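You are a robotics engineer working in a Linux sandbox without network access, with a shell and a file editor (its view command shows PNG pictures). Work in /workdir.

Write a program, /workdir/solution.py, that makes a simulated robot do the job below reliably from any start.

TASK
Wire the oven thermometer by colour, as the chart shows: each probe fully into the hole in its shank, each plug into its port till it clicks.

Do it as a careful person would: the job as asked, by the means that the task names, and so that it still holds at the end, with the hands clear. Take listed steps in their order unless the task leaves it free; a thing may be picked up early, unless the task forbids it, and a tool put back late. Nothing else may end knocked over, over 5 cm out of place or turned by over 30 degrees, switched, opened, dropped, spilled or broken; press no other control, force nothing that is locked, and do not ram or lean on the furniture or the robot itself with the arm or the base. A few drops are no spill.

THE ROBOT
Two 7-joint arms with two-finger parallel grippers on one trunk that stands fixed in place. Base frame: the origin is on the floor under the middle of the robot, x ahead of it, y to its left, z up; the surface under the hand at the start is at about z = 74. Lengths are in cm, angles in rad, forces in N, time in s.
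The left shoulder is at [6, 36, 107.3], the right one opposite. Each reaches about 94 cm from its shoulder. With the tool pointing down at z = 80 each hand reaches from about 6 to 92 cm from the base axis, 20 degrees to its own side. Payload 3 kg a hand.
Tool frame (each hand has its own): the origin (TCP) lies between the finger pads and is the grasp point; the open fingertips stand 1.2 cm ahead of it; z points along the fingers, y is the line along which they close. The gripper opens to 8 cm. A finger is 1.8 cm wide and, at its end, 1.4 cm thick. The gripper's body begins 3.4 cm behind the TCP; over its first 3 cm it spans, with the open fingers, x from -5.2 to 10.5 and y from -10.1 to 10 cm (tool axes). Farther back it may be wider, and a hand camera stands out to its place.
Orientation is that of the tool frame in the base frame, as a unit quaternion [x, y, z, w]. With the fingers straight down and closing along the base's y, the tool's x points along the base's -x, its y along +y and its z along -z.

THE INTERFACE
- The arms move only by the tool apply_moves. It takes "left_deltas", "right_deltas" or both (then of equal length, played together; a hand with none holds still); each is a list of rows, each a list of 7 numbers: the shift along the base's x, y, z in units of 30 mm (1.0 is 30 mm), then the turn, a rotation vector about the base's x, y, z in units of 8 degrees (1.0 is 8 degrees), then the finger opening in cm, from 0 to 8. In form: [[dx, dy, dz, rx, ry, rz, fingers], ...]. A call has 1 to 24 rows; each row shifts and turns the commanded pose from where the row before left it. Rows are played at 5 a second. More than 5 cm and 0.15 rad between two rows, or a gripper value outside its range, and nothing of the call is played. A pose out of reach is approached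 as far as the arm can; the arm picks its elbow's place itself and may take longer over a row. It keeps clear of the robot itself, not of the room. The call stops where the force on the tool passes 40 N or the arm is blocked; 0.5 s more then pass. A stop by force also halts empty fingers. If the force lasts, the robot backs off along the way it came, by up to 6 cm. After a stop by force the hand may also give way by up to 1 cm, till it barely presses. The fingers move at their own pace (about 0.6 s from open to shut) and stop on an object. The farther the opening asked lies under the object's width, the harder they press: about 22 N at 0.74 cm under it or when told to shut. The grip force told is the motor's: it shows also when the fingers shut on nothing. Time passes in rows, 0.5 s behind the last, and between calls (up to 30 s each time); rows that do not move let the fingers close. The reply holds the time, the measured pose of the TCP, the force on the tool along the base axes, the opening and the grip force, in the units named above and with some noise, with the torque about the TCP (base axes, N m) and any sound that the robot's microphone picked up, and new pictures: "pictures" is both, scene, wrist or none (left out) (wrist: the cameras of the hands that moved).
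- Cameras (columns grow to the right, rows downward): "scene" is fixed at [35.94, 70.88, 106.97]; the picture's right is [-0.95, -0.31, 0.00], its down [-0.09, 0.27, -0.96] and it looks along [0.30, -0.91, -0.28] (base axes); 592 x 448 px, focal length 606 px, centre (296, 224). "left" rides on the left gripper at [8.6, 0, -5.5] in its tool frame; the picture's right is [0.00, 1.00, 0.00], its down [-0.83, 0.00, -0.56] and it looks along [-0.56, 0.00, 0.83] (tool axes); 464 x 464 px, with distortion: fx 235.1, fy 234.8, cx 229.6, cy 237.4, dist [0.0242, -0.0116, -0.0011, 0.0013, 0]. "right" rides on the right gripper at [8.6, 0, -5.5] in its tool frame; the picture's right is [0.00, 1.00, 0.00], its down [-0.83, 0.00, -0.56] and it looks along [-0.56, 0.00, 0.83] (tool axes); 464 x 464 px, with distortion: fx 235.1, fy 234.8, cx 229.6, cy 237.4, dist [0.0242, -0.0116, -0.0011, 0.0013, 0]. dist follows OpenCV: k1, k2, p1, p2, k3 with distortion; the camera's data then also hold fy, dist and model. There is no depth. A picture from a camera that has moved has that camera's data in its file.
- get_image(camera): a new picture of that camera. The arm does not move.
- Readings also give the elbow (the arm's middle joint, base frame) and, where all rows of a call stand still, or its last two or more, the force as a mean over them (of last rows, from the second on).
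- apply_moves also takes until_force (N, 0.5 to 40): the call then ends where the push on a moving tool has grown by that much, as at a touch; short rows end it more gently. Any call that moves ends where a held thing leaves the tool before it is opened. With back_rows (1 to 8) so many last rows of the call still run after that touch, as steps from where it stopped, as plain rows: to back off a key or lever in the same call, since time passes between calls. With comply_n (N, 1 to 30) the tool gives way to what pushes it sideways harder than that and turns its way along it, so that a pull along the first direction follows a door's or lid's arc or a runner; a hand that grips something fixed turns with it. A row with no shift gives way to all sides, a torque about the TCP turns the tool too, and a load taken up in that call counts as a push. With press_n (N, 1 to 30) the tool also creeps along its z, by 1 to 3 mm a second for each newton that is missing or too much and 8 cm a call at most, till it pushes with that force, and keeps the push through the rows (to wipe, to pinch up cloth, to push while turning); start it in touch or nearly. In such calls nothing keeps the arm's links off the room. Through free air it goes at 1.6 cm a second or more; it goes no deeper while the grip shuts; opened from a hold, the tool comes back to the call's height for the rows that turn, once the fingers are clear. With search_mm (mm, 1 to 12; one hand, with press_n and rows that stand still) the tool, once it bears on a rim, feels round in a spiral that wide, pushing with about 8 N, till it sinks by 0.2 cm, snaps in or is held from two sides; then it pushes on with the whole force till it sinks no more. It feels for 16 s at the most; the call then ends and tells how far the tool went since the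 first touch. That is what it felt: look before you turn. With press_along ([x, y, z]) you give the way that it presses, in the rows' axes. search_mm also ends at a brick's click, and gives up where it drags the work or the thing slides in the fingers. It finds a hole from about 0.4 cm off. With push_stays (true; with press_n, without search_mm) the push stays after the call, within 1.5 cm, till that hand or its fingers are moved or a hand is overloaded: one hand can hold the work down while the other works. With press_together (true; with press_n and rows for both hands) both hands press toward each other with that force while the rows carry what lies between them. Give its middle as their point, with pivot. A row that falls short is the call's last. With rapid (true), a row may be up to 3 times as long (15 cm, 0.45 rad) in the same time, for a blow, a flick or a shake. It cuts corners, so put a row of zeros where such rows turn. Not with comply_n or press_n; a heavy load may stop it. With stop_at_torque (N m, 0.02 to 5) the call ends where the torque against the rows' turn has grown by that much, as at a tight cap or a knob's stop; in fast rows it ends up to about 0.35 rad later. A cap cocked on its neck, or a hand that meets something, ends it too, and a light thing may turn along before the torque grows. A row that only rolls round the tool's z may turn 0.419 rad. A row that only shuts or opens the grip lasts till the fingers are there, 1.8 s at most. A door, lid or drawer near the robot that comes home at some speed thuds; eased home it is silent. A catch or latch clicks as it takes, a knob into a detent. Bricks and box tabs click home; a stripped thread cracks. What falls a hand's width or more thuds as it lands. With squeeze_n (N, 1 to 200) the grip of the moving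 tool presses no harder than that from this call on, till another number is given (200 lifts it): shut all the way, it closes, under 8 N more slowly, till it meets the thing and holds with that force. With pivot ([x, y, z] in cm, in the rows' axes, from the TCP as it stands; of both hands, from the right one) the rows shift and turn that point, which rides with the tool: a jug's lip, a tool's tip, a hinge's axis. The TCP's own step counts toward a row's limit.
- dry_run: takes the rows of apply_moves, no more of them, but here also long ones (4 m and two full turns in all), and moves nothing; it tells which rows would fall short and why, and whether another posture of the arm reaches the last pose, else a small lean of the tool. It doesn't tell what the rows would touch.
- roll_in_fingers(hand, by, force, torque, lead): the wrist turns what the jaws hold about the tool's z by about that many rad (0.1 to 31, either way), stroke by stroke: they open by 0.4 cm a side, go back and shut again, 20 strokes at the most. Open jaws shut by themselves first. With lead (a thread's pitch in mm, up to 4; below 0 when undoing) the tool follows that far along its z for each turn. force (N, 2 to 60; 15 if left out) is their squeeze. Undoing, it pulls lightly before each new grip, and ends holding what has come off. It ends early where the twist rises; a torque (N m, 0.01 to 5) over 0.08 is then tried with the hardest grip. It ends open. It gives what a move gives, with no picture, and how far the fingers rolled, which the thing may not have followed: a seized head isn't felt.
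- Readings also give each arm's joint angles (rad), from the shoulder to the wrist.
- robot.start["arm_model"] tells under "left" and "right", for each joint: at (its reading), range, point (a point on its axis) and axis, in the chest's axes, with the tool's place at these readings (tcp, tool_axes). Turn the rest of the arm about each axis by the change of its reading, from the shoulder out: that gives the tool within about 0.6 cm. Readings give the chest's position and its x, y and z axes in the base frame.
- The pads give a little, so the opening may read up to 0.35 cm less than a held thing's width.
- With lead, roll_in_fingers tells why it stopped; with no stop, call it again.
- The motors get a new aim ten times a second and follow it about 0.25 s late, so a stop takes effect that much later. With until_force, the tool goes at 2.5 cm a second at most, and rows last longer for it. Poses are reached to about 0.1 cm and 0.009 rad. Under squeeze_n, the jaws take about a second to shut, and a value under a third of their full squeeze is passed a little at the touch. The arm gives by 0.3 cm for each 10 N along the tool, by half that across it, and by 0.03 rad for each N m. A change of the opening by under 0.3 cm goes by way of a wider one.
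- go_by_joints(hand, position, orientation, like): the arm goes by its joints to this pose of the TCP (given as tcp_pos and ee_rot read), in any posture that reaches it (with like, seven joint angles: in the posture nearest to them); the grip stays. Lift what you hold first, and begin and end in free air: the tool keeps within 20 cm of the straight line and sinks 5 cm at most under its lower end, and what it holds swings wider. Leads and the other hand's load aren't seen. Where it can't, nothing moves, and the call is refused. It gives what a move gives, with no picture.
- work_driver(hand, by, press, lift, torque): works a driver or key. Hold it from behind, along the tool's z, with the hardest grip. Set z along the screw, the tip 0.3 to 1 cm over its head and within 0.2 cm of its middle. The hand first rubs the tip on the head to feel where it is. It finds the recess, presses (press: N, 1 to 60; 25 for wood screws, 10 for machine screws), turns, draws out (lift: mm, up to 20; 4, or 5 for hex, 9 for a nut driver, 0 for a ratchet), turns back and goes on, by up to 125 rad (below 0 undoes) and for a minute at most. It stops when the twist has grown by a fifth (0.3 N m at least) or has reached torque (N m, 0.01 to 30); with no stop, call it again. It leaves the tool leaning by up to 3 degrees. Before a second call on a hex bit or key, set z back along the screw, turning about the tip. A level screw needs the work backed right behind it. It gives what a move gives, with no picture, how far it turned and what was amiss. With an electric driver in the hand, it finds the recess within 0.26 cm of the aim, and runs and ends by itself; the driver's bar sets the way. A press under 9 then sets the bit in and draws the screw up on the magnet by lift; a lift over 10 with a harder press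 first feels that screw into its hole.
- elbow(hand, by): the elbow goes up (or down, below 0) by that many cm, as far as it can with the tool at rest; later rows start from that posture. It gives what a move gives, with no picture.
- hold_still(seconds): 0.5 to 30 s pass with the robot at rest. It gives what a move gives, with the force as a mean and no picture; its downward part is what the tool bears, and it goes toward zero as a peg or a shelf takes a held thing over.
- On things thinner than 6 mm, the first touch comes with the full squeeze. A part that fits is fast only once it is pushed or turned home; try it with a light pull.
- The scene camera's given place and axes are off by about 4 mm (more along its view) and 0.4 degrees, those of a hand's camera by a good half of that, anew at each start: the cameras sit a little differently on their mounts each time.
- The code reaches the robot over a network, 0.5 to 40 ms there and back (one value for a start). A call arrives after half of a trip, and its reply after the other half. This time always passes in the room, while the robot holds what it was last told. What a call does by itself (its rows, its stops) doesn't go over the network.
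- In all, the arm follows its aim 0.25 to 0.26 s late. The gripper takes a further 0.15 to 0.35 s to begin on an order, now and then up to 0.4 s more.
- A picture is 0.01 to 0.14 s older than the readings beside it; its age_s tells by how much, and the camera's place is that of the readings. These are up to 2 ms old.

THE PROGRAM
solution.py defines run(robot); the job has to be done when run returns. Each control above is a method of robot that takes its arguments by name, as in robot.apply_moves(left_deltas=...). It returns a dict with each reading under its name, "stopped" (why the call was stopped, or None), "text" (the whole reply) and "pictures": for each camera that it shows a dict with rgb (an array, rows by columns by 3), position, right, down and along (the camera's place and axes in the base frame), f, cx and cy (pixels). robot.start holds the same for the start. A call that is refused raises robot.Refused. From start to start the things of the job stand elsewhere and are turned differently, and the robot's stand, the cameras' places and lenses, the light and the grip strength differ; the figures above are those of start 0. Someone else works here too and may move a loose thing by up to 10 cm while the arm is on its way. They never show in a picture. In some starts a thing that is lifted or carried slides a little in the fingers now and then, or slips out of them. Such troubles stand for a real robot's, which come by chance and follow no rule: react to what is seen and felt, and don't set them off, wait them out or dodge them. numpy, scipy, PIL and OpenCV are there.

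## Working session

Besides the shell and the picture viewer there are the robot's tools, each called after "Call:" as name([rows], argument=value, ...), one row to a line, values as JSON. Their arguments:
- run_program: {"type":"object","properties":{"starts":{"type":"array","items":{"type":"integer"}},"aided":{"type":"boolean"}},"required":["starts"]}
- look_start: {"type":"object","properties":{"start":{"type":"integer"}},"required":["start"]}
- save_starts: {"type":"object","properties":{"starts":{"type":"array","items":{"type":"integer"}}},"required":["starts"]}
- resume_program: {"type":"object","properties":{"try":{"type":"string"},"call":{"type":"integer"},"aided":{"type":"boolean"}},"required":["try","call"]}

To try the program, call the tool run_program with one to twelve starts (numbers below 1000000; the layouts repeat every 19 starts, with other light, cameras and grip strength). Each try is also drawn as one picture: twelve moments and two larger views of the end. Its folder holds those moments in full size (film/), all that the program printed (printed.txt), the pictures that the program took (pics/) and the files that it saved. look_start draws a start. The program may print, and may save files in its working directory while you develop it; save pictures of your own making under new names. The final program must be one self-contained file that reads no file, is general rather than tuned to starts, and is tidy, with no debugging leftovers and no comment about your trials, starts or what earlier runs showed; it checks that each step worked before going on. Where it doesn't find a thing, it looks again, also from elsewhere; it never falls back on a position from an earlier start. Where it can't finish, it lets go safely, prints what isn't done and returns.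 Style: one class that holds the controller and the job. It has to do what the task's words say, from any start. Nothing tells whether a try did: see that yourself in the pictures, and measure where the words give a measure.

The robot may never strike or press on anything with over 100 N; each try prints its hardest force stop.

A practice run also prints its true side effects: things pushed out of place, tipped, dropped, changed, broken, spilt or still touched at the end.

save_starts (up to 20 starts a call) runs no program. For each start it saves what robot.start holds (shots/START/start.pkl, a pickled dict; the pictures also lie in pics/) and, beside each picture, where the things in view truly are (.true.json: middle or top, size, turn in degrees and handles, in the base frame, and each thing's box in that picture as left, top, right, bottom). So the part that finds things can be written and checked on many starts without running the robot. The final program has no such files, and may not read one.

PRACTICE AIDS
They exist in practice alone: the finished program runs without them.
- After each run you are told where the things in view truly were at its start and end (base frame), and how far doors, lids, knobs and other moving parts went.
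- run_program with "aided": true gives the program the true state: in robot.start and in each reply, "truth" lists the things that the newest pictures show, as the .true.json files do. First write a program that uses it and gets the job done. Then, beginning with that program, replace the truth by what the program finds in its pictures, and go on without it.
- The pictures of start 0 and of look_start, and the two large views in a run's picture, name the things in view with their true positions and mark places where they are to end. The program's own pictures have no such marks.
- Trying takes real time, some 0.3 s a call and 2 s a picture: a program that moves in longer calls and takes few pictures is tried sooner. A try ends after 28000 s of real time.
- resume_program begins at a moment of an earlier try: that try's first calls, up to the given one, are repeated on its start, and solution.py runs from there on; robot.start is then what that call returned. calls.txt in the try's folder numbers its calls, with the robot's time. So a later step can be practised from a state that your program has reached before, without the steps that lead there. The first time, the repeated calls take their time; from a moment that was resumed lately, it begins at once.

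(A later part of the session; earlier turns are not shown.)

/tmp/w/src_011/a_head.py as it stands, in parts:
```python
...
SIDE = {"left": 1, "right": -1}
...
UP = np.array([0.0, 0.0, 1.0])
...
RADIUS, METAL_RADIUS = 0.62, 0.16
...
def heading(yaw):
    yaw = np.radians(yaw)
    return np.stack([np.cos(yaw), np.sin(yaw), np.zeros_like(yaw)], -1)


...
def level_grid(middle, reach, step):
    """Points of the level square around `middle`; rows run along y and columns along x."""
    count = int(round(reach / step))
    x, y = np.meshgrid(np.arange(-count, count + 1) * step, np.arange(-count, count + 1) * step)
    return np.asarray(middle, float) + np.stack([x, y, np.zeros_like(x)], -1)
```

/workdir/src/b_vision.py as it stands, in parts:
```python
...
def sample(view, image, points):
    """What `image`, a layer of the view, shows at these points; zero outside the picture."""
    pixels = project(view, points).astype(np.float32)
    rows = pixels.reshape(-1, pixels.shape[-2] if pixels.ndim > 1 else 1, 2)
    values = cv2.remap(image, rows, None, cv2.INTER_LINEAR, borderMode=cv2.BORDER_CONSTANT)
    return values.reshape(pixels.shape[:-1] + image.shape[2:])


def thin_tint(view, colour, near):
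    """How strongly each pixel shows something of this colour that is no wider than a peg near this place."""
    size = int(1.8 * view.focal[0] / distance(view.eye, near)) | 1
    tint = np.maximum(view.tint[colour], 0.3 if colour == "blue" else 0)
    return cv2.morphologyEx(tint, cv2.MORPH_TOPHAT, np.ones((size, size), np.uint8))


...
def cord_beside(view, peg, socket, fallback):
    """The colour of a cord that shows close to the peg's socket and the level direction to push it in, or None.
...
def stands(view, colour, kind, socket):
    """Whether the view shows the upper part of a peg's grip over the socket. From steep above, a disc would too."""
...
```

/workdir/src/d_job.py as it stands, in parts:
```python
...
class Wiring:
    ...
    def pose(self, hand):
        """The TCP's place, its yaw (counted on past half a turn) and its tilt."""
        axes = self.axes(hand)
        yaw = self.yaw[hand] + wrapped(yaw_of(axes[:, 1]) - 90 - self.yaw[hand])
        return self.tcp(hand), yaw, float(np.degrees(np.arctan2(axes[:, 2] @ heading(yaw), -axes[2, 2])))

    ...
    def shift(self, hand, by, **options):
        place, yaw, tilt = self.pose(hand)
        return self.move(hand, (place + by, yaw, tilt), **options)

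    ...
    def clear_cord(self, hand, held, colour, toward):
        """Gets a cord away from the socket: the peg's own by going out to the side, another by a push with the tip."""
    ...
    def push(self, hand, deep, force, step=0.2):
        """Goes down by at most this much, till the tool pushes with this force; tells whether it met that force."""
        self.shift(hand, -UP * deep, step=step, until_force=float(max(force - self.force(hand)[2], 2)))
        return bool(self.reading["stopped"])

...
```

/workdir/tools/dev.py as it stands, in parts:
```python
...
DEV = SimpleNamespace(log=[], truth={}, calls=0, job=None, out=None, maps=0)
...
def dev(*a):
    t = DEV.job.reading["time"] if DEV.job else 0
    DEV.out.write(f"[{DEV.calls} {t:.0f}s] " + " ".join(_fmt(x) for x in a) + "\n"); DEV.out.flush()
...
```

```bash
cd /workdir && sed -n 700,969p src/d_job.py
```

```text
            hover = self.over_socket(held, yaw, self.HOVER)
            gate = hover[0] - heading(yaw + slant) * lane, *hover[1:]
            for height in np.linspace(hover[0][2] + 0.5, max(hover[0][2] + 0.5, self.table + 17.5), 4):
                path = [at_height(self.pose(hand), height), at_height(gate, height)]
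                if self.room_between(*path, held) > 2:
                    break
            if self.reaches(hand, [*path, hover, seat]):
                dev("carry", height - self.table, yaw, lane)  # DEV
                return [*path, hover]
        return None

    def draw_out(self, hand, held):
        """Lifts the peg a little; draws a probe forward, out from under any cord that lies across its own."""
        start = at_height(self.pose(hand), self.tcp(hand)[2] + 1.8)
        ends = [(start[0] - heading(start[1]) * far, *start[1:]) for far in (7, 5, 3) if held.kind == "probe"]
        clear = (end for end in ends if self.within_arm(hand, self.high(end)) and self.room_between(start, end, held) > 0.5)
        self.move(hand, start, *itertools.islice(clear, 1), step=1.0)

    def side_view(self, hand, held):
        """A view of the held peg from the side, taken by the other hand, which then goes away again; or None."""
        watcher = other_hand(hand)
        target = self.tcp(hand) + self.axes(hand) @ held.shoulder
        holder = hand_points(self.pose(hand), 2 * RADIUS)
        start = self.pose(watcher)
        self.opening[watcher] = 8.0
        for turn, away in itertools.product((115, 102, 125, 90, 68), (26, 29, 32)):
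            yaw = self.pose(hand)[1] + turn * SIDE[hand]
            rise = np.radians(min({"probe": 22, "plug": 13}[held.kind], turn - 60))
            eye = target + away * (UP * np.sin(rise) - heading(yaw) * np.cos(rise))
            pose = eye - tool_axes(yaw, 24) @ CAMERA_PLACE, yaw, 24
            path = [self.high(pose), pose]
            way = [between(start, path[0], share) for share in np.linspace(0, 1, 8)] + [pose]
            gap = min(cdist(hand_points(on_way, 8), holder).min() for on_way in way)
            if gap > 3.5 and self.clearance(pose, 8, held) > 2 and self.reaches(watcher, path):
                dev("watch", away, turn, gap)  # DEV
                view = self.look(watcher) if self.move(watcher, *path) else None
                self.park(watcher)
                return view
        dev("no watcher")  # DEV
        return None

    def refit_held(self, hand, own, aside, held):
        """How the peg lies in the fingers now, or None if it has slipped too far to be set in."""
        tcp, axes = self.tcp(hand), self.axes(hand)
        before = changed(held, shoulder=tcp + axes @ held.shoulder, way=axes @ held.way)
        aside and dev_watch(self, hand, held)  # DEV
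        peg = aside and fit_held(own, aside, before)
        dev("fitheld", peg and (peg.rating, peg.outline, np.degrees(np.arcsin(np.cross(before.way, peg.way) @ axes[:, 1])), (tip_of(peg) - tip_of(before)) @ np.column_stack([np.cross(axes[:, 1], UP), axes[:, 1], UP]), dev_error(peg)))  # DEV
        if peg and peg.rating > 0.4 and peg.outline > 0.2:
            turn = np.degrees(distance(peg.way, before.way))
            way = unit(before.way + trust(turn, {"probe": 1, "plug": 4}[held.kind]) * (peg.way - before.way))
            peg = changed(peg, way=way, shoulder=peg.shoulder + (peg.way - way) * METAL[held.kind] / 2)
        else:
            peg = refine_peg([own], before, [(before.way, np.zeros(3))], 0.4)
        held = in_tool(peg, tcp, axes)
        pitch = np.degrees(np.arctan2(held.way[0], held.way[2]))
        behind = held.shoulder @ held.way
        dev("held", peg.rating, pitch, behind, self.reading[hand + "_grip_width"])  # DEV
        return held if peg.rating > 0.2 and -14 < pitch - self.LEAN < 9 and behind > 1.55 else None

    def recheck_socket(self, view, colour, kind, least, error):
        """Corrects the socket's place if the view, with its usual error, shows it this clearly; tells whether it did."""
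        known = self.socket(colour, kind)
        place, quality = fit_hole(view, known, 1.2) if kind == "probe" else fit_disc(view, colour, known)
        dev("socket", quality, place - known)  # DEV
        if quality > least:
            known += (place - known) * trust(distance(place, known), error)
        return quality > least

    def aim(self, hand, held, yaw):
        """Brings the tip to just over its socket; tells whether it got there without touching anything."""
        place, yaw, tilt = self.over_socket(held, yaw, 0.3)
        if not self.move(hand, (place + UP * 0.3, yaw, tilt), step=0.5, until_force=4):
            return False
        for _ in range(3):
            self.move(hand, (place, yaw, tilt), until_force=4)
            if np.linalg.norm(self.tip_offset(hand, held)[:2]) < 0.03:
                break
        dev("aimed", self.tip_offset(hand, held))  # DEV
        return True

    def clear_cord(self, hand, held, colour, toward):
        """Gets a cord away from the socket: the peg's own by going out to the side, another by a push with the tip."""
        place, yaw, tilt = self.pose(hand)
        if colour == held.colour:
            self.move(hand, (place - heading(yaw - 50 * SIDE[hand]) * 14 + UP * 0.5, yaw, tilt), step=2.2)
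            return
        place, yaw, tilt = self.over_socket(held, yaw, 0.1)
        start, end = place - toward * 0.9, place + toward * {"probe": 2.2, "plug": 1.1}[held.kind]
        if self.move(hand, (start + UP * 0.6, yaw, tilt), step=0.5, until_force=4):
            self.move(hand, (start, yaw, tilt), (end, yaw, tilt), step=0.2, until_force=2.5)
        dev("swept", toward, self.tip_offset(hand, held))  # DEV
        self.shift(hand, UP)

    def push(self, hand, deep, force, step=0.2):
        """Goes down by at most this much, till the tool pushes with this force; tells whether it met that force."""
        self.shift(hand, -UP * deep, step=step, until_force=float(max(force - self.force(hand)[2], 2)))
        return bool(self.reading["stopped"])

    def enter(self, hand, held, feel):
        """Lowers the tip into its socket, feeling round by this many mm if it meets the rim; tells whether it is in."""
        probe = held.kind == "probe"
        self.push(hand, self.tip_offset(hand, held)[2] + 1.4, 6 if probe else 3, 0.15)
        depth = -self.tip_offset(hand, held)[2]
        dev("met", self.tip_offset(hand, held)[:2], depth, self.force(hand))  # DEV
        if depth > (0.9 if probe else 0.36):
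            return True
        if feel and depth > -0.2:
            self.rest(hand, 5, press_n=13, press_along=[0, 0, -1], search_mm=feel)
            dev("searched", self.tip_offset(hand, held)[:2], -self.tip_offset(hand, held)[2], self.snapped, self.force(hand))  # DEV
        return self.snapped or (1.0 if probe else 0.55) < -self.tip_offset(hand, held)[2] < METAL[held.kind] + 0.5

    def press_home(self, hand, held):
        """Presses the peg down till it snaps in, at last with a higher grip; tells whether it is in its socket."""
        resisted = False
        for force in (15, 21, 26):
            room = self.tip_offset(hand, held)[2] + METAL[held.kind] + 0.9
            if not self.snapped and room > 0.05:
                resisted |= self.push(hand, room, force)
                dev("pushed", self.tip_offset(hand, held)[:2], -self.tip_offset(hand, held)[2], self.snapped, self.force(hand))  # DEV
        if resisted and not self.snapped:
            self.ease_off(hand)
            self.grip(hand, 2.0)
            self.shift(hand, UP * 0.6)
            self.grip(hand, 0.0)
            self.push(hand, 1.6, 26)
            dev("regripped", self.tip_offset(hand, held), self.snapped, self.force(hand))  # DEV
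        return resisted or self.snapped

    def set_in(self, hand, held):
        """Carries the held peg to its socket and presses it in; tells whether it is in."""
        self.draw_out(hand, held)
        self.snapped = False
        colour, kind = held.colour, held.kind
        feels = {"probe": [0, 0, 0, 2], "plug": [3, 4, 4]}[kind]
        cleared = looked = missed = 0
        while missed < len(feels):
            path = self.approach(hand, held, cleared + looked + missed == 0)
            if path is None or not self.move(hand, *path, step=2.2) or self.reading[hand + "_grip_width"] < 0.9:
                break
            yaw = path[-1][1]
            own, aside = self.look(hand), self.side_view(hand, held)
            held = self.refit_held(hand, own, aside, held)
            if held is None:
                break
            seen = (self.recheck_socket(own, colour, kind, 0.7, 0.045)
                    or aside is not None and self.recheck_socket(aside, colour, kind, 0.6, 0.2)
                    or self.recheck_socket(own, colour, kind, 0.55, 0.2))
            cord = cord_beside(own, held, self.socket(colour, kind), heading(yaw + 120 * SIDE[hand]))
            cord and dev("cord", *cord)  # DEV
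            if cord and cleared < 2 and (kind == "probe" or missed):
                self.clear_cord(hand, held, *cord)
                cleared += 1
            elif not seen and looked <= missed:
                self.check_sockets(hand)
                looked += 1
            elif self.aim(hand, held, yaw) and self.enter(hand, held, feels[missed]) and self.press_home(hand, held):
                offset = self.tip_offset(hand, held)
                self.socket(colour, kind)[:2] += offset[:2]
                self.seated[colour, kind] = self.snapped and -offset[2] > METAL[kind] - 0.15
                return True
            else:
                self.shift(hand, UP * (self.HOVER - self.tip_offset(hand, held)[2]), step=1.0)
                missed += 1
        return False

    def ease_off(self, hand):
        """Gives way till the hand no longer presses on anything."""
        for _ in range(3):
            self.rest(hand, 2)
            dev("ease", self.force(hand))  # DEV
            if np.linalg.norm(self.force(hand)) < 3:
                break
            axes = self.axes(hand)
            give = axes @ (self.force(hand) @ axes * [0.015, 0.015, 0.03])
            self.send(hand, [[*map(float, give / 3), 0.0, 0.0, 0.0, self.opening[hand]]])

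    def let_go(self, hand):
        """Leaves the seated peg backward along the fingers."""
        self.ease_off(hand)
        self.grip(hand, 2.3)
        self.shift(hand, -6 * self.axes(hand)[:, 2], step=1.2)

    def put_down(self, hand):
        """Lays what the hand holds flat again, in a free place near where it was."""
        if self.holds(hand):
            places = self.free_places(hand, self.taken, 0)
            place, yaw, tilt = self.take_pose(places[0][1] if places else self.taken)
            self.travel(hand, (place + UP * 5, yaw, tilt), step=2.0)
            self.lower(hand, (place + UP * 0.05, yaw, tilt), 2.0)
        self.back_away(hand)

    # ------------------------------------------------------------------------------------------ the whole job

    def connect(self, hand, colour, kind):
        held = self.fetch(hand, colour, kind)
        if held is None:
            return
        self.taken = self.lying.pop((colour, kind))
        if self.set_in(hand, held):
            self.let_go(hand)
        else:
            self.put_down(hand)
        dev("RESULT", colour, kind, (colour, kind) in self.seated, bool(self.seated.get((colour, kind))))  # DEV

    def shares(self):
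        """Each hand with its two colours, the inner one first."""
        order = sorted(COLOURS, key=lambda colour: self.holes[colour][1])
        return ("left", order[2:]), ("right", order[1::-1])

    def wire(self):
        """Sets in the pegs that are still loose: the probes from the outside inward, then the plugs the other way."""
        for kind, (hand, colours) in itertools.product(KINDS, self.shares()):
            loose = [colour for colour in colours if (colour, kind) not in self.seated]
            if loose and self.seated:
                self.opening[hand] = 8.0
                self.check_sockets(hand)
            for colour in loose[::-1] if kind == "probe" else loose:
                for _ in range(3):
                    if (colour, kind) not in self.seated and (kind == "probe" or (colour, "probe") in self.seated):
                        self.connect(hand, colour, kind)

    def review(self):
        """Looks whether the pegs stand in their sockets. Counts those as loose again whose sockets show empty."""
        unseen = set(self.seated)
        for yaw, hand in itertools.product((-15, -45, 15), HANDS[::-1]):
            if unseen:
                self.opening[hand] = 8.0
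                middle, back = self.row()
                view = self.look_at(hand, middle + back * 4 + UP * 2, yaw * SIDE[hand], 22, 29)
                unseen = {key for key in unseen if not stands(view, *key, self.socket(*key))}
                dev("review", sorted(unseen))  # DEV
        for key in unseen:
            if self.recheck_socket(self.look_at("left", self.socket(*key), 0, -5, 22), *key, 0.55, 0.2):
                del self.seated[key]
        return unseen

    def report(self, unseen):
        faults = []
        for kind, colour in itertools.product(KINDS, COLOURS):
            if (colour, kind) not in self.seated:
                faults.append(f"the {colour} {kind} is not in")
            elif not self.seated[colour, kind]:
                faults.append(f"the {colour} {kind} is in, but may not be fully home")
            elif (colour, kind) in unseen:
                faults.append(f"the {colour} {kind} snapped home, but was not seen standing at the end")
        print("Not done: " + "; ".join(faults) + "." if faults else "Done: all four probes and plugs are in.")

    def work(self):
        if not (self.find_thermometer() and any(self.calibrate() for _ in range(3))):
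            print("Not done: the thermometer and the shanks were not found; nothing was wired.")
            return
        unseen = set()
        try:
            for _ in range(2):
                self.wire()
                unseen = self.review()
                if len(self.seated) == len(KINDS) * len(COLOURS):
                    break
        except self.robot.Refused as refusal:
            print("The robot refused a move:", refusal)
            for hand in HANDS:
                self.put_down(hand)
        for hand in HANDS:
            self.park(hand)
        self.report(unseen)


def run(robot):
    Wiring(robot).work()
```

```bash
cd /workdir && cat tools/dev.py; cat tools/resume.py; cat tools/brief.py; cat tools/moved.py
```

```text
# ======================================================================== development only
import pickle, time, traceback, sys
np.set_printoptions(precision=2, suppress=True, linewidth=220)
DEV = SimpleNamespace(log=[], truth={}, calls=0, job=None, out=None, maps=0)
CAP = 1500
def dev_held(job, hand, view, peg):
    DEV.log[-1]['held'] = peg
def dev_watch(job, hand, held):
    tcp, axes = job.tcp(hand), job.axes(hand)
    DEV.log[-1]['watch'] = changed(held, shoulder=tcp + axes @ held.shoulder, way=axes @ held.way)
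def _fmt(a):
    if isinstance(a, (float, np.floating)): return f"{a:.2f}"
    if isinstance(a, (tuple, list)): return "(" + " ".join(_fmt(x) for x in a) + ")"
    return str(a)
def dev(*a):
    t = DEV.job.reading["time"] if DEV.job else 0
    DEV.out.write(f"[{DEV.calls} {t:.0f}s] " + " ".join(_fmt(x) for x in a) + "\n"); DEV.out.flush()
def dev_view(job, hand, reply):
    DEV.log.append(dict(call=DEV.calls, tag=sys._getframe(2).f_code.co_name + "<" + sys._getframe(3).f_code.co_name, cam=hand, pic=reply["pictures"][hand], truth=reply.get("truth"),
                        read={k: v for k, v in reply.items() if k not in ("pictures", "text", "truth")}, mount=job.mount[hand].copy(),
                        table=job.table, ports=job.ports and {k: v.copy() for k, v in job.ports.items()}, holes=job.holes and {k: v.copy() for k, v in job.holes.items()}, seated=set(job.seated), lying=dict(job.lying)))
def dev_error(peg):
    t = DEV.truth.get(peg.colour + " " + peg.kind)
    if t is None: return ""
    c = peg.shoulder - peg.way * (0.7 if peg.kind == "probe" else 1.1)
    return f"err{c - t['centre']} tilt{t['tilt']} yaw{t['yaw']}"
def dev_calibrated(job):
    dev("calibrated table", job.table, job.row()[0], np.array(list(job.holes.values())).ravel())
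def dev_map(job, view):
    im = np.ascontiguousarray(sample(view, view.rgb, job.map_grid)[..., ::-1].astype(np.uint8))
    im[job.clutter] = im[job.clutter] // 2 + np.array([100, 0, 100], np.uint8); c = job.cords.any(-1); im[c] = im[c] // 2 + 120
    for p in job.lying.values():
        a, b = [tuple(((p.shoulder + p.way * k - job.map_grid[0, 0])[:2] / job.MAP_STEP).astype(int)) for k in (METAL[p.kind], -GRIP[p.kind])]
        cv2.line(im, a, b, (0, 0, 0), 1)
    cv2.imwrite(f"map_{DEV.calls:03d}.jpg", im)
class Spy:
    def __init__(s, robot): s._r = robot
    def __getattr__(s, name):
        f = getattr(s._r, name)
        if name in ("start", "Refused"): return f
        def call(**kw):
            DEV.calls += 1
            if DEV.job.reading['time'] > CAP: raise RuntimeError('time cap')
            rep = f(**kw)
            if rep.get("truth") is not None and rep.get("pictures"):
                for t in rep["truth"]:
                    o = DEV.truth.get(t["name"])
                    if o and "centre" in t and any(k in t["name"] for k in ("shank", "thermometer")) and distance(o["centre"], t["centre"]) > 0.6: dev("MOVED", t["name"], np.subtract(t["centre"], o["centre"]))
                    DEV.truth[t["name"]] = t
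            if rep.get("stopped") and "until_force" not in kw and "press_n" not in kw: dev("STOP", rep["stopped"][:200])
            heard = [l for l in rep["text"].split("\n") if "heard" in l]
            if heard and "snap" not in heard[0]: dev("HEARD", heard)
            return rep
        return call
def run(robot):
    DEV.out = open("dev.txt", "w")
    DEV.job = job = Wiring(Spy(robot))
    try:
        job.work()
    except Exception:
        print(traceback.format_exc()[-300:]); DEV.out.write(traceback.format_exc())
    finally:
        dev("end cpu", time.process_time())
        pickle.dump(DEV.log, open("log.pkl", "wb"))
# resume.py RUN START CALL 'code': dev build whose run() restores the logged state and executes code (job, held = last held peg)
import sys; A=sys.argv[1:]
exec(open('/workdir/tools/replay.py').read())
import base64,zlib,subprocess
d,L=load(int(A[0]),int(A[1])); call=int(A[2]); J,e=job_at(L,call)
st={k:v for k,v in vars(J).items() if k not in('robot','reading','map_grid','clutter_gap','cord_gap')}
st['mount']={h:[x for x in L if x['cam']==h][-1]['mount'] for h in HANDS}
W=[x for x in L if 'watch' in x]; w=min(W,key=lambda x:abs(x['call']-call))
hand=other_hand(w['cam']); held=in_tool(w['watch'],np.array(w['read'][hand+'_tcp_pos']),Rotation.from_quat(w['read'][hand+'_ee_rot']).as_matrix())
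S0=pickle.load(open('/workdir/shots/0/start.pkl','rb'))
blob=base64.b64encode(zlib.compress(pickle.dumps((st,held,J.map_grid[240,240],{h:S0[h+'_joint angles'] for h in HANDS})))).decode()
subprocess.run(['/workdir/tools/build.sh','dev'])
s=open('/workdir/solution.py').read()
code='\n'.join('        '+l for l in A[3].split('\n'))
s=s.replace('        job.work()\n',f'''        import base64, zlib, __main__
        st, held, mid, home = pickle.loads(zlib.decompress(base64.b64decode("{blob}")))
        vars(job).update(st); job.map_grid = level_grid(mid, 60, job.MAP_STEP); job.taken = held
        job.clutter_gap, job.cord_gap = (cv2.distanceTransform((~m).astype(np.uint8), cv2.DIST_L2, 5) * job.MAP_STEP for m in (job.clutter, job.cords.any(-1)))
        job.reading = dict(robot.start)
        for h in HANDS:
            job.opening[h] = 0.0 if job.reading[h + "_finger_force"] > 5 else round(job.reading[h + "_grip_width"], 1) - 0.1; robot.start[h + "_joint angles"] = home[h]
        globals()["CAP"] += job.reading["time"]
{code}
''')
open('/workdir/solution.py','w').write(s)
import sys,glob,re
for d in sorted(glob.glob(f'/workdir/runs/{int(sys.argv[1]):03d}_*')):
    if len(sys.argv)>2 and not d.endswith('start'+sys.argv[2]): continue
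    print('==',d.split('/')[-1]); row=[]
    for l in open(d+'/dev.txt'):
        l=l.rstrip(); k=l.split()[2] if l.startswith('[') and len(l.split())>2 else ''
        n=re.findall(r'-?\d+\.?\d*',l.split('] ',1)[-1]); c=l.split()[0][1:] if l else ''
        if k=='found': w=l.split(); row.append(f"{c}:{w[3][0]}{w[4][1]} {w[6]}"+(' CROWD' if max(map(float,re.search(r'crowding \[(.*?)\]',l).group(1).split()))>.4 else '')+(' NOTFLAT' if 'flat False' in l else ''))
        elif k=='relocate': row.append('reloc'+('' if ' True ' in l else 'FAIL')+n[-1])
        elif k=='took': row.append(f'took{n[0]}')
        elif k=='held': row.append(f'p{float(n[1])-45:+.1f}b{n[2]}')
        elif k=='fitheld': row.append('fit'+(f'{n[0]}/{n[1]}/{n[2]}' if n else 'None'))
        elif k=='watch': row.append(f'W{n[0]}/{abs(float(n[1])):.0f}/{float(n[2]):.0f}')
        elif k=='aimed': row.append(f'aim{(float(n[0])**2+float(n[1])**2)**.5:.2f}')
        elif k=='ahead': row.append(f'{c}:AHEAD'+(f'{float(n[0]):.1f}({float(n[1]):.0f},{float(n[2]):.0f})' if n else 'None'))
        elif k=='socket': row.append(f'sock{n[0]}/{(float(n[1])**2+float(n[2])**2)**.5:.2f}')
        elif k=='met': row.append(f'met{n[2]}')
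        elif k in('searched','pushed','pressed'): row.append(f'{k[:4]}({(float(n[0])**2+float(n[1])**2)**.5:.2f},{n[2]},{float(n[-1]):.0f}N)')
        elif k=='RESULT': print(' '.join(row),l.split()[1],'' if l.endswith('True True') else 'FAILED '+l[-12:]); row=[]
        elif k in('fit','crowding','posture'): pass
        elif k in('lift','carry'): row.append(k[0].upper()+'/'.join('%.0f'%float(x) for x in n))
        elif k=='ease': row.append('e%.0f'%sum(float(x)**2 for x in n)**.5)
        elif k=='calibrated': print('table',n[0])
        elif k=='depth': row.append('depth')
        else: row.append('<'+l[:int(sys.argv[3]) if len(sys.argv)>3 else 130]+'>')
    print(' '.join(row))
exec(open('/workdir/tools/lib.py').read())
for run in map(int,sys.argv[1:]):
    for d in sorted(glob.glob(f'/workdir/runs/{run:03d}_*')):
        L=pickle.load(open(d+'/log.pkl','rb')); first={};last={}
        for e in L:
            for t in e['truth'] or []:
                if 'centre' in t: first.setdefault(t['name'],t); last[t['name']]=t
        out=[]
        for n,t in first.items():
            if any(k in n for k in('probe','plug')): continue
            dd=distance(t['centre'],last[n]['centre']); dy=wrapped((last[n].get('yaw') or 0)-(t.get('yaw') or 0)); dt=(last[n].get('tilt') or 0)-(t.get('tilt') or 0)
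            if dd>0.3 or abs(dy)>3 or abs(dt)>3: out.append(f'{n[:12]} {dd:.1f}cm {dy:.0f}deg tilt{dt:.0f}')
        e=L[10]; p=L[-1]['ports']; h=[x for x in L if x['holes']][5]['holes']
        print(d.split('/')[-1], 'yport-rhole',(p['yellow']-h['red'])[:2].round(1), 'gport-bhole',(p['green']-h['blue'])[:2].round(1), '|', '; '.join(out))
```

```bash
cd /workdir && cat src/b_vision.py src/c_calib.py
```

```text
# ------------------------------------------------------------------------------------------------------ pictures

def make_view(picture, tcp, axes, opening, mount):
    """A hand camera's picture with its geometry, how strongly each pixel shows each colour, and what the hand hides."""
    rgb = np.ascontiguousarray(picture["rgb"], np.float32)
    red, green, blue = np.moveaxis(np.log(cv2.GaussianBlur(rgb, (0, 0), 0.6) + 8), -1, 0)
    a, b = red - green, green - blue
    tints = {"red": (a - 0.7 * np.abs(b) - 0.15) / 0.85, "yellow": np.minimum(b - 1.5 * a, a + b - 0.3) / 0.7,
             "green": np.minimum(-a, b - 0.5 * a) / 0.8, "blue": (np.minimum(-a, -b) + 0.15) / 0.75}
    given = Rotation.from_matrix(np.column_stack([picture[name] for name in ("right", "down", "along")]))
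    view = SimpleNamespace(
        rgb=rgb, warmth=a + b, tint={colour: np.clip(tints[colour], 0, 1) for colour in COLOURS},
        tcp=tcp, tool=axes, given=given.as_matrix(), dist=np.asarray(picture.get("dist", np.zeros(5)), float),
        focal=np.array([picture["f"], picture.get("fy", picture["f"])]), centre=np.array([picture["cx"], picture["cy"]]))
    set_mount(view, mount)
    view.seen = np.ones(rgb.shape[:2], np.float32)
    body = [(x, y, -3.4) for x in (-1.9, 2.1) for y in np.linspace(-10, 10, 9)]
    for part in (body, finger_corners(opening, -1), finger_corners(opening, 1)):
        hide(view, tcp + np.array(part) @ axes.T)
    return view


def finger_corners(opening, side):
    return np.array([(x * wide, side * (opening / 2 + y), z) for x in (-1, 1)
                     for wide, y, z in ((1.0, -0.05, 1.3), (1.0, 1.55, 1.3), (1.3, 0.2, -3.4), (1.4, 2.9, -3.4))])


def hide(view, corners):
    cv2.fillConvexPoly(view.seen, cv2.convexHull(np.round(project(view, corners)).astype(np.int32)), 0)


def set_mount(view, mount):
    """Places the camera by its mount's error: a shift and a twist in the camera's own axes."""
    view.eye = view.tcp + view.given @ (CAMERA_PLACE @ CAMERA_AXES + mount[:3])
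    view.axes = view.given @ Rotation.from_rotvec(mount[3:]).as_matrix()


def project(view, points):
    local = (points - view.eye) @ view.axes
    depth = np.maximum(local[..., 2], 0.05)
    x, y = np.clip(local[..., 0] / depth, -1.6, 1.6), np.clip(local[..., 1] / depth, -1.6, 1.6)
    k1, k2, p1, p2, k3 = view.dist
    r2 = x * x + y * y
    gain = 1 + r2 * (k1 + r2 * (k2 + r2 * k3))
    bent = [x * gain + 2 * p1 * x * y + p2 * (r2 + 2 * x * x), y * gain + p1 * (r2 + 2 * y * y) + 2 * p2 * x * y]
    return view.centre + view.focal * np.stack(bent, -1)


def sample(view, image, points):
    """What `image`, a layer of the view, shows at these points; zero outside the picture."""
    pixels = project(view, points).astype(np.float32)
    rows = pixels.reshape(-1, pixels.shape[-2] if pixels.ndim > 1 else 1, 2)
    values = cv2.remap(image, rows, None, cv2.INTER_LINEAR, borderMode=cv2.BORDER_CONSTANT)
    return values.reshape(pixels.shape[:-1] + image.shape[2:])


def thin_tint(view, colour, near):
    """How strongly each pixel shows something of this colour that is no wider than a peg near this place."""
    size = int(1.8 * view.focal[0] / distance(view.eye, near)) | 1
    tint = np.maximum(view.tint[colour], 0.3 if colour == "blue" else 0)
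    return cv2.morphologyEx(tint, cv2.MORPH_TOPHAT, np.ones((size, size), np.uint8))


def ring_filter(inner, outer, step, size):
    count = int(np.ceil(size / step))
    radius = np.hypot(*np.mgrid[-count:count + 1, -count:count + 1]) * step
    ring = ((radius >= inner) & (radius <= outer)).astype(np.float32)
    return ring / ring.sum()


def peaks(score, apart, least, most):
    """Rows and columns of the highest local maxima."""
    rows, columns = np.nonzero((score >= cv2.dilate(score, np.ones((2 * apart + 1,) * 2, np.uint8))) & (score > least))
    found = []
    for i in np.argsort(-score[rows, columns]):
        if all(max(abs(rows[i] - r), abs(columns[i] - c)) > apart for r, c in found):
            found.append((rows[i], columns[i]))
        if len(found) == most:
            break
    return found


# ---------------------------------------------------------------------------------------------- ports and holes

def find_ports(view, table):
    """Searches the whole view for the row of four coloured discs; gives each colour's port, or None."""
    step = 0.2
    grid = level_grid([*view.eye[:2], table + PORT_HEIGHT], 42, step)
    seen = sample(view, view.seen, grid)
    kernel = ring_filter(0.7, 1.0, step, 1.7) - ring_filter(1.4, 1.7, step, 1.7)
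    discs = [cv2.filter2D(sample(view, view.tint[colour], grid) * seen, -1, kernel) for colour in COLOURS]
    spots = [[(grid[cell], disc[cell]) for cell in peaks(disc, 5, 0.15, 6)] for disc in discs]
    best, ports = 0, None
    for row in itertools.product(*spots):
        places = np.array([place for place, _ in row])
        middle = places.mean(0)
        way = np.linalg.svd(places - middle)[2][0]
        ideal = middle + np.outer(np.argsort(np.argsort(places @ way)) - 1.5, way) * PORT_PITCH
        score = sum(value for _, value in row)
        if np.abs(ideal - places).max() < 0.55 and score > best:
            best, ports = score, dict(zip(COLOURS, ideal))
    return ports


def fit_disc(view, colour, middle):
    """The middle of a port's disc from its rim, and the share of the rim that was clear."""
    outward = heading(np.arange(0, 360, 6.0))
    design = np.column_stack([outward[:, :2], np.ones(len(outward))])
    middle, radius, clear = middle.copy(), PORT_RADIUS, 0.0
    for half in (0.5, 0.36, 0.33):
        points = middle + outward[:, None] * (radius + np.linspace(-half, half, 33))[:, None]
        rgb, tint = sample(view, view.rgb, points), sample(view, view.tint[colour], points)
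        inside, outside = rgb[:, :3].mean(1), rgb[:, -3:].mean(1)
        contrast = inside - outside
        share = np.einsum("ntc,nc->n", rgb - outside[:, None], contrast) / ((contrast ** 2).sum(1) + 1) / rgb.shape[1]
        rim = (2 * share - 1) * half
        usable = (tint[:, :3].mean(1) > 0.3) & (contrast.max(1) > 25) & (sample(view, view.seen, points).min(1) > 0.5)
        if usable.sum() < 15:
            return middle, 0.0
        weight = usable.astype(float)
        for _ in range(6):
            shift = np.linalg.lstsq(design * weight[:, None], rim * weight, rcond=None)[0]
            error = rim - design @ shift
            weight = usable / (1 + (error / 0.05) ** 2)
        middle[:2] += shift[:2]
        radius = np.clip(radius + shift[2], PORT_RADIUS - 0.15, PORT_RADIUS + 0.15)
        clear = float(np.mean(usable & (np.abs(error) < 0.06)))
    return middle, clear


def hole_scores(view, middle, reach, step):
    """How well each point of a level square looks like a dark hole in a pale ring."""
    count = int(round(0.62 / step))
    radius = np.hypot(*np.mgrid[-count:count + 1, -count:count + 1]) * step
    pattern = np.select([radius < HOLE_RADIUS, radius < RING_RADIUS], [0, 1], 0.3).astype(np.float32)
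    pattern = cv2.GaussianBlur(pattern, (0, 0), 0.065 / step)
    grid = level_grid(middle, reach + count * step, step)
    green = np.ascontiguousarray(sample(view, view.rgb, grid)[..., 1])
    grid = grid[count:-count, count:-count]
    return grid, cv2.matchTemplate(green, pattern, cv2.TM_CCOEFF_NORMED) * (sample(view, view.seen, grid) > 0.5)


def fit_hole(view, guess, reach):
    """The middle of the hole nearest to the guess, and how well it matches."""
    step = 0.04
    grid, score = hole_scores(view, guess, reach, step)
    row, column = np.array(np.unravel_index(score[1:-1, 1:-1].argmax(), score[1:-1, 1:-1].shape)) + 1
    shift = [np.clip(0.5 * (low - high) / min(low - 2 * top + high, -1e-6), -1, 1) for low, top, high
             in (score[row, column - 1:column + 2], score[row - 1:row + 2, column])]
    return grid[row, column] + step * np.array([*shift, 0]), float(score[row, column])


def hole_spots(view, middle, reach):
    """Places on meat that look like holes, each with its score."""
    step = 0.08
    grid, score = hole_scores(view, middle, reach, step)
    meat = cv2.filter2D(sample(view, view.tint["red"], grid), -1, ring_filter(0.6, 1.3, step, 1.3))
    score = (score * np.clip(meat / 0.12, 0, 1)).astype(np.float32)
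    return [(grid[cell], score[cell]) for cell in peaks(score, 6, 0.3, 18)]


def ties_shown(view, holes, back):
    """How plainly a tie of each colour shows on the shanks with these holes, if their bones point along `back`."""
    ties = holes + back * TIE_DISTANCE + UP * (TIE_HEIGHT - HOLE_HEIGHT)
    band = (ties[:, None, None] + np.linspace(-1.5, 1.5, 16)[:, None, None] * back
            + np.linspace(-0.8, 0.8, 7)[:, None] * np.cross(UP, back))
    return {colour: sample(view, view.tint[colour], band).mean(2).max(1) for colour in COLOURS}


def find_holes(view, table, ports):
    """Finds the row of four holes beside the thermometer; gives each colour's hole, by its shank's tie, or None."""
    near = np.array([*np.mean(list(ports.values()), 0)[:2], table + HOLE_HEIGHT])
    spots = [spot for spot in hole_spots(view, near, 28) if distance(spot[0], near) > 6.5][:14]
    best, holes = 0, None
    for row in itertools.combinations(spots, 4):
        places = np.array([place for place, _ in row])
        middle = places.mean(0)
        way = np.linalg.svd(places - middle)[2][0]
        ideal = middle + np.outer(np.argsort(np.argsort(places @ way)) - 1.5, way) * HOLE_PITCH
        total = sum(value for _, value in row) - 0.3 * np.abs(ideal - places).max()
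        if np.abs(ideal - places).max() < 1.0 and total > best:
            best, holes, across = total, places, way
    if holes is None:
        return None
    options = []
    for back in (np.cross(UP, across), np.cross(across, UP)):
        shown = ties_shown(view, holes, back)
        for order in itertools.permutations(range(4)):
            values = [shown[colour][i] for colour, i in zip(COLOURS, order)]
            options.append((sum(values), min(values), order))
    _, weakest, order = max(options)
    return {colour: holes[i] for colour, i in zip(COLOURS, order)} if weakest > 0.2 else None


def find_moved_hole(view, colour, near, back):
    """Searches around `near` for the hole of the shank with this tie. Meat is reddish, so red ties count for less."""
    for place, score in hole_spots(view, near, 13):
        shown = [ties_shown(view, place[None], heading(yaw_of(back) + turn)) for turn in range(-24, 25, 8)]
        ties = {tie: max(one[tie][0] for one in shown) * (0.35 if tie == "red" else 1) for tie in COLOURS}
        if score > 0.55 and max(ties, key=ties.get) == colour and ties[colour] > 0.2:
            return place
    return near


# ---------------------------------------------------------------------------------------------------------- pegs

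def peg_rating(view, colour, kind, shoulders, ways, margin):
    """How well each pose's outline parts the colour from its surroundings: about 1 at the best, 0 for nothing."""
    length = GRIP[kind]
    shoulders, ways = shoulders[:, None], ways[:, None]
    ray = unit(shoulders - ways * length / 2 - view.eye)
    side = unit(np.cross(ways, ray))
    deep = np.cross(side, ways)
    lengthwise = ways / np.maximum((deep * ray).sum(-1, keepdims=True), 0.4)
    tint = view.tint[colour]

    def contrast(points, outward):
        return (sample(view, tint, points - outward * margin) - sample(view, tint, points + outward * margin)).mean(1)

    def face(end, sign, offsets):
        offsets = np.array(offsets)[:, None]
        bulge = -sign * np.sign(((end - view.eye) * ways).sum(-1, keepdims=True)) * np.sqrt(RADIUS ** 2 - offsets ** 2)
        return end + side * offsets + deep * bulge

    spine = shoulders - ways * np.linspace(0.3, length - 0.3, 6)[:, None]
    flanks = np.array([contrast(spine + sign * side * RADIUS, sign * side) for sign in (-1, 1)])
    front = contrast(face(shoulders, 1, [-0.4, -0.25, 0.25, 0.4]), lengthwise)
    rear = face(shoulders - ways * length, -1, [-0.47, 0.47])
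    beyond = np.array([0.5, 0.8, 1.1])[:, None]
    relief = sample(view, tint, shoulders - ways * (length + beyond)) - sample(view, tint, shoulders + ways * beyond)
    longer = sample(view, tint, np.concatenate([shoulders - ways * (length + 1.05) + side * [[-0.33], [0.33]],
                                                shoulders + ways * 0.9 + side * [[-0.33], [0.33]]], 1))
    return (0.22 * flanks.mean(0) + 0.28 * flanks.min(0) + 0.22 * front + 0.16 * contrast(rear, -lengthwise)
            + 0.12 * relief.mean(1) - 0.45 * longer.reshape(-1, 2, 2).min(2).sum(1))


def edge_rating(view, colour, kind, shoulders, ways, margin):
    """How sharp the picture is along each pose's flanks, of grip and metal, where the first pose's aren't hidden."""
    shoulders, ways = shoulders[:, None], ways[:, None]
    side = unit(np.cross(ways, shoulders - view.eye))
    margin = max(margin - 0.1, 0.8 * distance(shoulders[0, 0], view.eye) / view.focal[0])
    spine = shoulders - ways * np.linspace(0.15, GRIP[kind] - 0.15, 16)[:, None]
    metal = shoulders + ways * np.linspace(0.4, METAL[kind] - 0.4, 10)[:, None]

    def sharpness(points, outward):
        inner, outer = (np.sqrt(sample(view, view.rgb, points + outward * by)) for by in (-margin, margin))
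        step = np.linalg.norm(inner - outer, axis=-1)
        return step / (step + 3) * (sample(view, view.seen, points[0] + outward[0] * 0.1) > 0.5)

    rating = 0
    for outward in (side, -side):
        flank = spine + outward * (RADIUS - 0.02)
        inner, outer = (sample(view, view.tint[colour], flank + outward * by) for by in (-margin - 0.1, margin + 0.15))
        rating += (np.clip(2.5 * inner, 0, 1) * np.clip(1.3 - 2 * outer, 0, 1) * sharpness(flank, outward)).mean(1)
        rating += 0.8 * sharpness(metal + outward * METAL_RADIUS, outward).mean(1)
    return rating / 2


def refine_peg(views, peg, freedoms, spread, rate=peg_rating):
    """Moves the peg by ever smaller random steps to where the views rate it best.

    Each freedom is a pair: a shift, and a turn (rotation vector) about the middle of the grip."""
    shifts, turns = (np.array(part, float) for part in zip(*freedoms))
    chance = np.random.default_rng(0)
    half = GRIP[peg.kind] / 2
    middle, way = peg.shoulder - peg.way * half, peg.way
    for size in spread * 0.72 ** np.arange(9):
        steps = chance.normal(size=(40 * max(3, len(freedoms)), len(freedoms))) * size
        steps[0] = 0
        middles, ways = middle + steps @ shifts, Rotation.from_rotvec(steps @ turns).apply(way)
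        rating = np.mean([rate(view, peg.colour, peg.kind, middles + ways * half, ways,
                               max(0.14, 0.6 * size, 0.0075 * distance(middle, view.eye))) for view in views], 0)
        top = np.argsort(-rating)[:6]
        middle, way = middles[top].mean(0), unit(ways[top].mean(0))
    return changed(peg, shoulder=middle + way * half, way=way, rating=float(rating[top].mean()))


def fit_held(own, aside, peg):
    """Places a held peg from the holding hand's view and the other hand's view from the side."""
    still, across = np.zeros(3), own.tool[:, 1]
    deep = np.cross(across, peg.way)
    in_pads = [(deep, still), (still, across * 0.4)]
    near_side = np.sign((aside.eye - own.tcp) @ across)
    hide(aside, own.tcp + finger_corners(2 * RADIUS, near_side) @ own.tool.T)
    peg = refine_peg([own, aside], peg, [(peg.way, still), *in_pads], 0.5)
    outline = peg.rating
    peg = refine_peg([own], peg, [(peg.way, still)], 0.2)
    peg = refine_peg([own, aside], peg, [*in_pads, (across * 0.5, still), (still, deep * 0.15)], 0.13, edge_rating)
    return changed(peg, outline=outline)


def find_pegs(view, colour, height, middle, reach):
    """All that looks like a level probe or plug of this colour at this height, the best first."""
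    step = 0.15
    grid = level_grid([*middle[:2], height], reach, step)
    blobs = cv2.blur(sample(view, view.tint[colour], grid) * sample(view, view.seen, grid), (7, 7))
    yaws, slides = (part.ravel() for part in np.meshgrid(np.arange(0, 360, 10.0), np.arange(-1.8, 1.9, 0.3)))
    ways, still = heading(yaws), np.zeros(3)
    level = [((1, 0, 0), still), ((0, 1, 0), still), (still, UP * 0.5)]
    found = []
    for cell in peaks(blobs, 7, 0.35, 80):
        for kind in KINDS:
            shoulders = grid[cell] + ways * (GRIP[kind] / 2 + slides)[:, None]
            rating = peg_rating(view, colour, kind, shoulders, ways, 0.35)
            best = rating.argmax()
            if rating[best] > 0.3:
                found.append(SimpleNamespace(colour=colour, kind=kind, shoulder=shoulders[best], way=ways[best],
                                             rating=rating[best]))
    found = sorted(found, key=lambda peg: -peg.rating)[:12]
    pegs = []
    for peg in sorted((refine_peg([view], peg, level, 0.25) for peg in found), key=lambda peg: -peg.rating):
        if all(axis_distance(other, grip_middle(peg)) > 0.9 for other in pegs):
            pegs.append(peg)
    return pegs


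def cord_beside(view, peg, socket, fallback):
    """The colour of a cord that shows close to the peg's socket and the level direction to push it in, or None.

    A cord right across the socket is pushed to the side of `fallback`. A port's disc hides cords of its own colour."""
    offsets = level_grid([0, 0, 0], 1.3, 0.1).reshape(-1, 3)
    for colour in COLOURS:
        cord = offsets[sample(view, thin_tint(view, colour, socket), socket + offsets) > 0.62]
        if (peg.kind == "probe" or colour != peg.colour) and np.sum(np.linalg.norm(cord, axis=1) < RADIUS + 0.3) > 7:
            across = np.cross(UP, np.linalg.svd(cord - cord.mean(0))[2][0])
            aside = cord.mean(0) @ across
            return colour, across * np.sign(aside if abs(aside) > 0.25 else across @ fallback)
    return None


def stands(view, colour, kind, socket):
    """Whether the view shows the upper part of a peg's grip over the socket. From steep above, a disc would too."""
    side = unit(np.cross(UP, socket - view.eye))
    points = (socket + side * (np.linspace(-0.8, 0.8, 9)[:, None, None] + np.array([-0.3, 0.3])[:, None])[..., None]
              + UP * (GRIP[kind] - np.linspace(0.1, 0.9, 5))[:, None])
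    shown = (sample(view, view.tint[colour], points).min(1) > 0.35).mean(1).max()
    return shown > 0.5 and unit(view.eye - socket)[2] < 0.8


def changed(peg, **fields):
    return SimpleNamespace(**{**vars(peg), **fields})


def grip_middle(peg):
    return peg.shoulder - peg.way * GRIP[peg.kind] / 2


def tip_of(peg):
    return peg.shoulder + peg.way * METAL[peg.kind]


def tail_of(peg):
    return peg.shoulder - peg.way * (GRIP[peg.kind] + RELIEF)


def axis_distance(peg, points):
    """How far the points are from the peg's axis, taken from its tip to the end of its relief."""
    along = np.clip((points - peg.shoulder) @ peg.way, -GRIP[peg.kind] - RELIEF, METAL[peg.kind])
    return np.linalg.norm(points - peg.shoulder - along[..., None] * peg.way, axis=-1)


# --------------------------------------------------------------------------------------------------- calibration

def port_row(middle, yaw, ranks):
    return middle + np.outer(ranks - 1.5, heading(yaw)) * PORT_PITCH


def row_pose(ports):
    """The middle and direction of the row of ports, and each colour's rank along it."""
    places = np.array([ports[colour] for colour in COLOURS])
    middle = places.mean(0)
    way = np.linalg.svd(places - middle)[2][0]
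    way = way * np.sign(way[1])
    return middle, yaw_of(way), np.argsort(np.argsort(places @ way))


def fit_mounts(views, ports, holes):
    """Finds both cameras' mounting errors together with the ports and holes, from several views with each hand.

    Gives the mounts, the ports and the holes, or None where the views do not agree."""
    middle, yaw, ranks = row_pose(ports)
    first = state = np.concatenate([np.zeros(12), middle, [yaw], *(holes[colour] for colour in COLOURS)])
    pull = np.concatenate([[0.7, 0.7, 0.7, 30, 30, 30] * 2, np.full(16, 0.02)])
    taken = [view for hand in HANDS for view in views[hand]]

    def marks(values):
        for hand, mount in zip(HANDS, values[:12].reshape(2, 6)):
            for view in views[hand]:
                set_mount(view, mount)
        return np.vstack([port_row(values[12:15], values[15], ranks), values[16:].reshape(4, 3)])

    def errors(values):
        points = marks(values)
        misses = (np.array([project(view, points) for view in taken]) - pixels)[found]
        heights = points[4:, 2] - points[0, 2] - HOLE_HEIGHT + PORT_HEIGHT
        return np.concatenate([misses.ravel(), (values - first) * pull, heights * 2])

    for stage in range(3):
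        points = marks(state)
        pixels, found = np.zeros((len(taken), 8, 2)), np.zeros((len(taken), 8), bool)
        for i, view in enumerate(taken):
            rough = (find_ports(view, points[0, 2] - PORT_HEIGHT) if stage == 0 else None) or dict(zip(COLOURS, points))
            fits = [fit_disc(view, colour, rough[colour]) for colour in COLOURS]
            fits += [fit_hole(view, hole, 1.1) for hole in points[4:]]
            pixels[i] = project(view, np.array([place for place, _ in fits]))
            steep = unit(view.eye - points)[:, 2] > 0.5
            found[i] = steep & (np.array([quality for _, quality in fits]) > [0.8] * 4 + [0.6 if stage else 2] * 4)
        if found.sum() < 2 * len(taken):
            return None
        state = least_squares(errors, state, loss="soft_l1", f_scale=0.25, x_scale=np.clip(0.2 / pull, 0, 0.5)).x
    misses = np.abs(errors(state)[:2 * found.sum()])
    if np.percentile(misses, 85) > 0.5:
        return None
    points = marks(state)
    dev("fit", found.sum(1), np.percentile(misses, [50, 85, 100]), state[:12] * np.tile([1, 1, 1, 57, 57, 57], 2))  # DEV
    return dict(zip(HANDS, state[:12].reshape(2, 6))), dict(zip(COLOURS, points[:4])), dict(zip(COLOURS, points[4:]))
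```

```bash
cd /workdir; ls runs | tail -30
```

```text
008_start9
009_start11
009_start12
009_start14
009_start2
009_start3
009_start9
010_start11
010_start12
010_start14
010_start2
010_start3
010_start9
011_start0
011_start10
011_start11
011_start14
011_start15
011_start16
011_start17
011_start18
011_start2
011_start3
011_start5
011_start6
012_start2
013_start2
014_start2
015_start2
016_start9
```

```bash
cd /workdir && cp -r src /tmp/w/src_016 && python3 - <<'E'
import re
p='src/b_vision.py'; s=open(p).read()
a=s.index('def cord_beside('); b=s.index('def stands(')
s=s[:a]+'''def cord_over(view, colour, hole):
    """Whether a cord of this colour shows so close to the hole that a probe's grip would come down on it."""
    offsets = level_grid([0, 0, 0], 1.0, 0.1).reshape(-1, 3)
    near = offsets[np.linalg.norm(offsets, axis=1) < RADIUS + 0.3]
    return np.sum(sample(view, thin_tint(view, colour, hole), hole + near) > 0.62) > 7


'''+s[b:]
open(p,'w').write(s)
p='src/d_job.py'; s=open(p).read()
a=s.index('    def clear_cord('); b=s.index('    def push(')
s=s[:a]+'''    def swing_out(self, hand):
        """Takes the held probe out to the side, so that its cord trails beside the hole when it comes back."""
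        dev("swing")  # DEV
        self.shift(hand, UP * 0.5 - heading(self.pose(hand)[1] - 50 * SIDE[hand]) * 14, step=2.2)

'''+s[b:]
old=s[s.index('            cord = cord_beside('):s.index('            elif not seen and looked')]
s=s.replace(old,'''            if kind == "probe" and swung < 2 and cord_over(own, colour, self.holes[colour]):
                self.swing_out(hand)
                swung += 1
''').replace('cleared = looked','swung = looked').replace('cleared + looked','swung + looked')
open(p,'w').write(s)
E
grep -n "cleared\|swung" src/d_job.py; tools/build.sh dev
```

```text
827:        swung = looked = missed = 0
829:            path = self.approach(hand, held, swung + looked + missed == 0)
840:            if kind == "probe" and swung < 2 and cord_over(own, colour, self.holes[colour]):
842:                swung += 1
1516 solution.py
```

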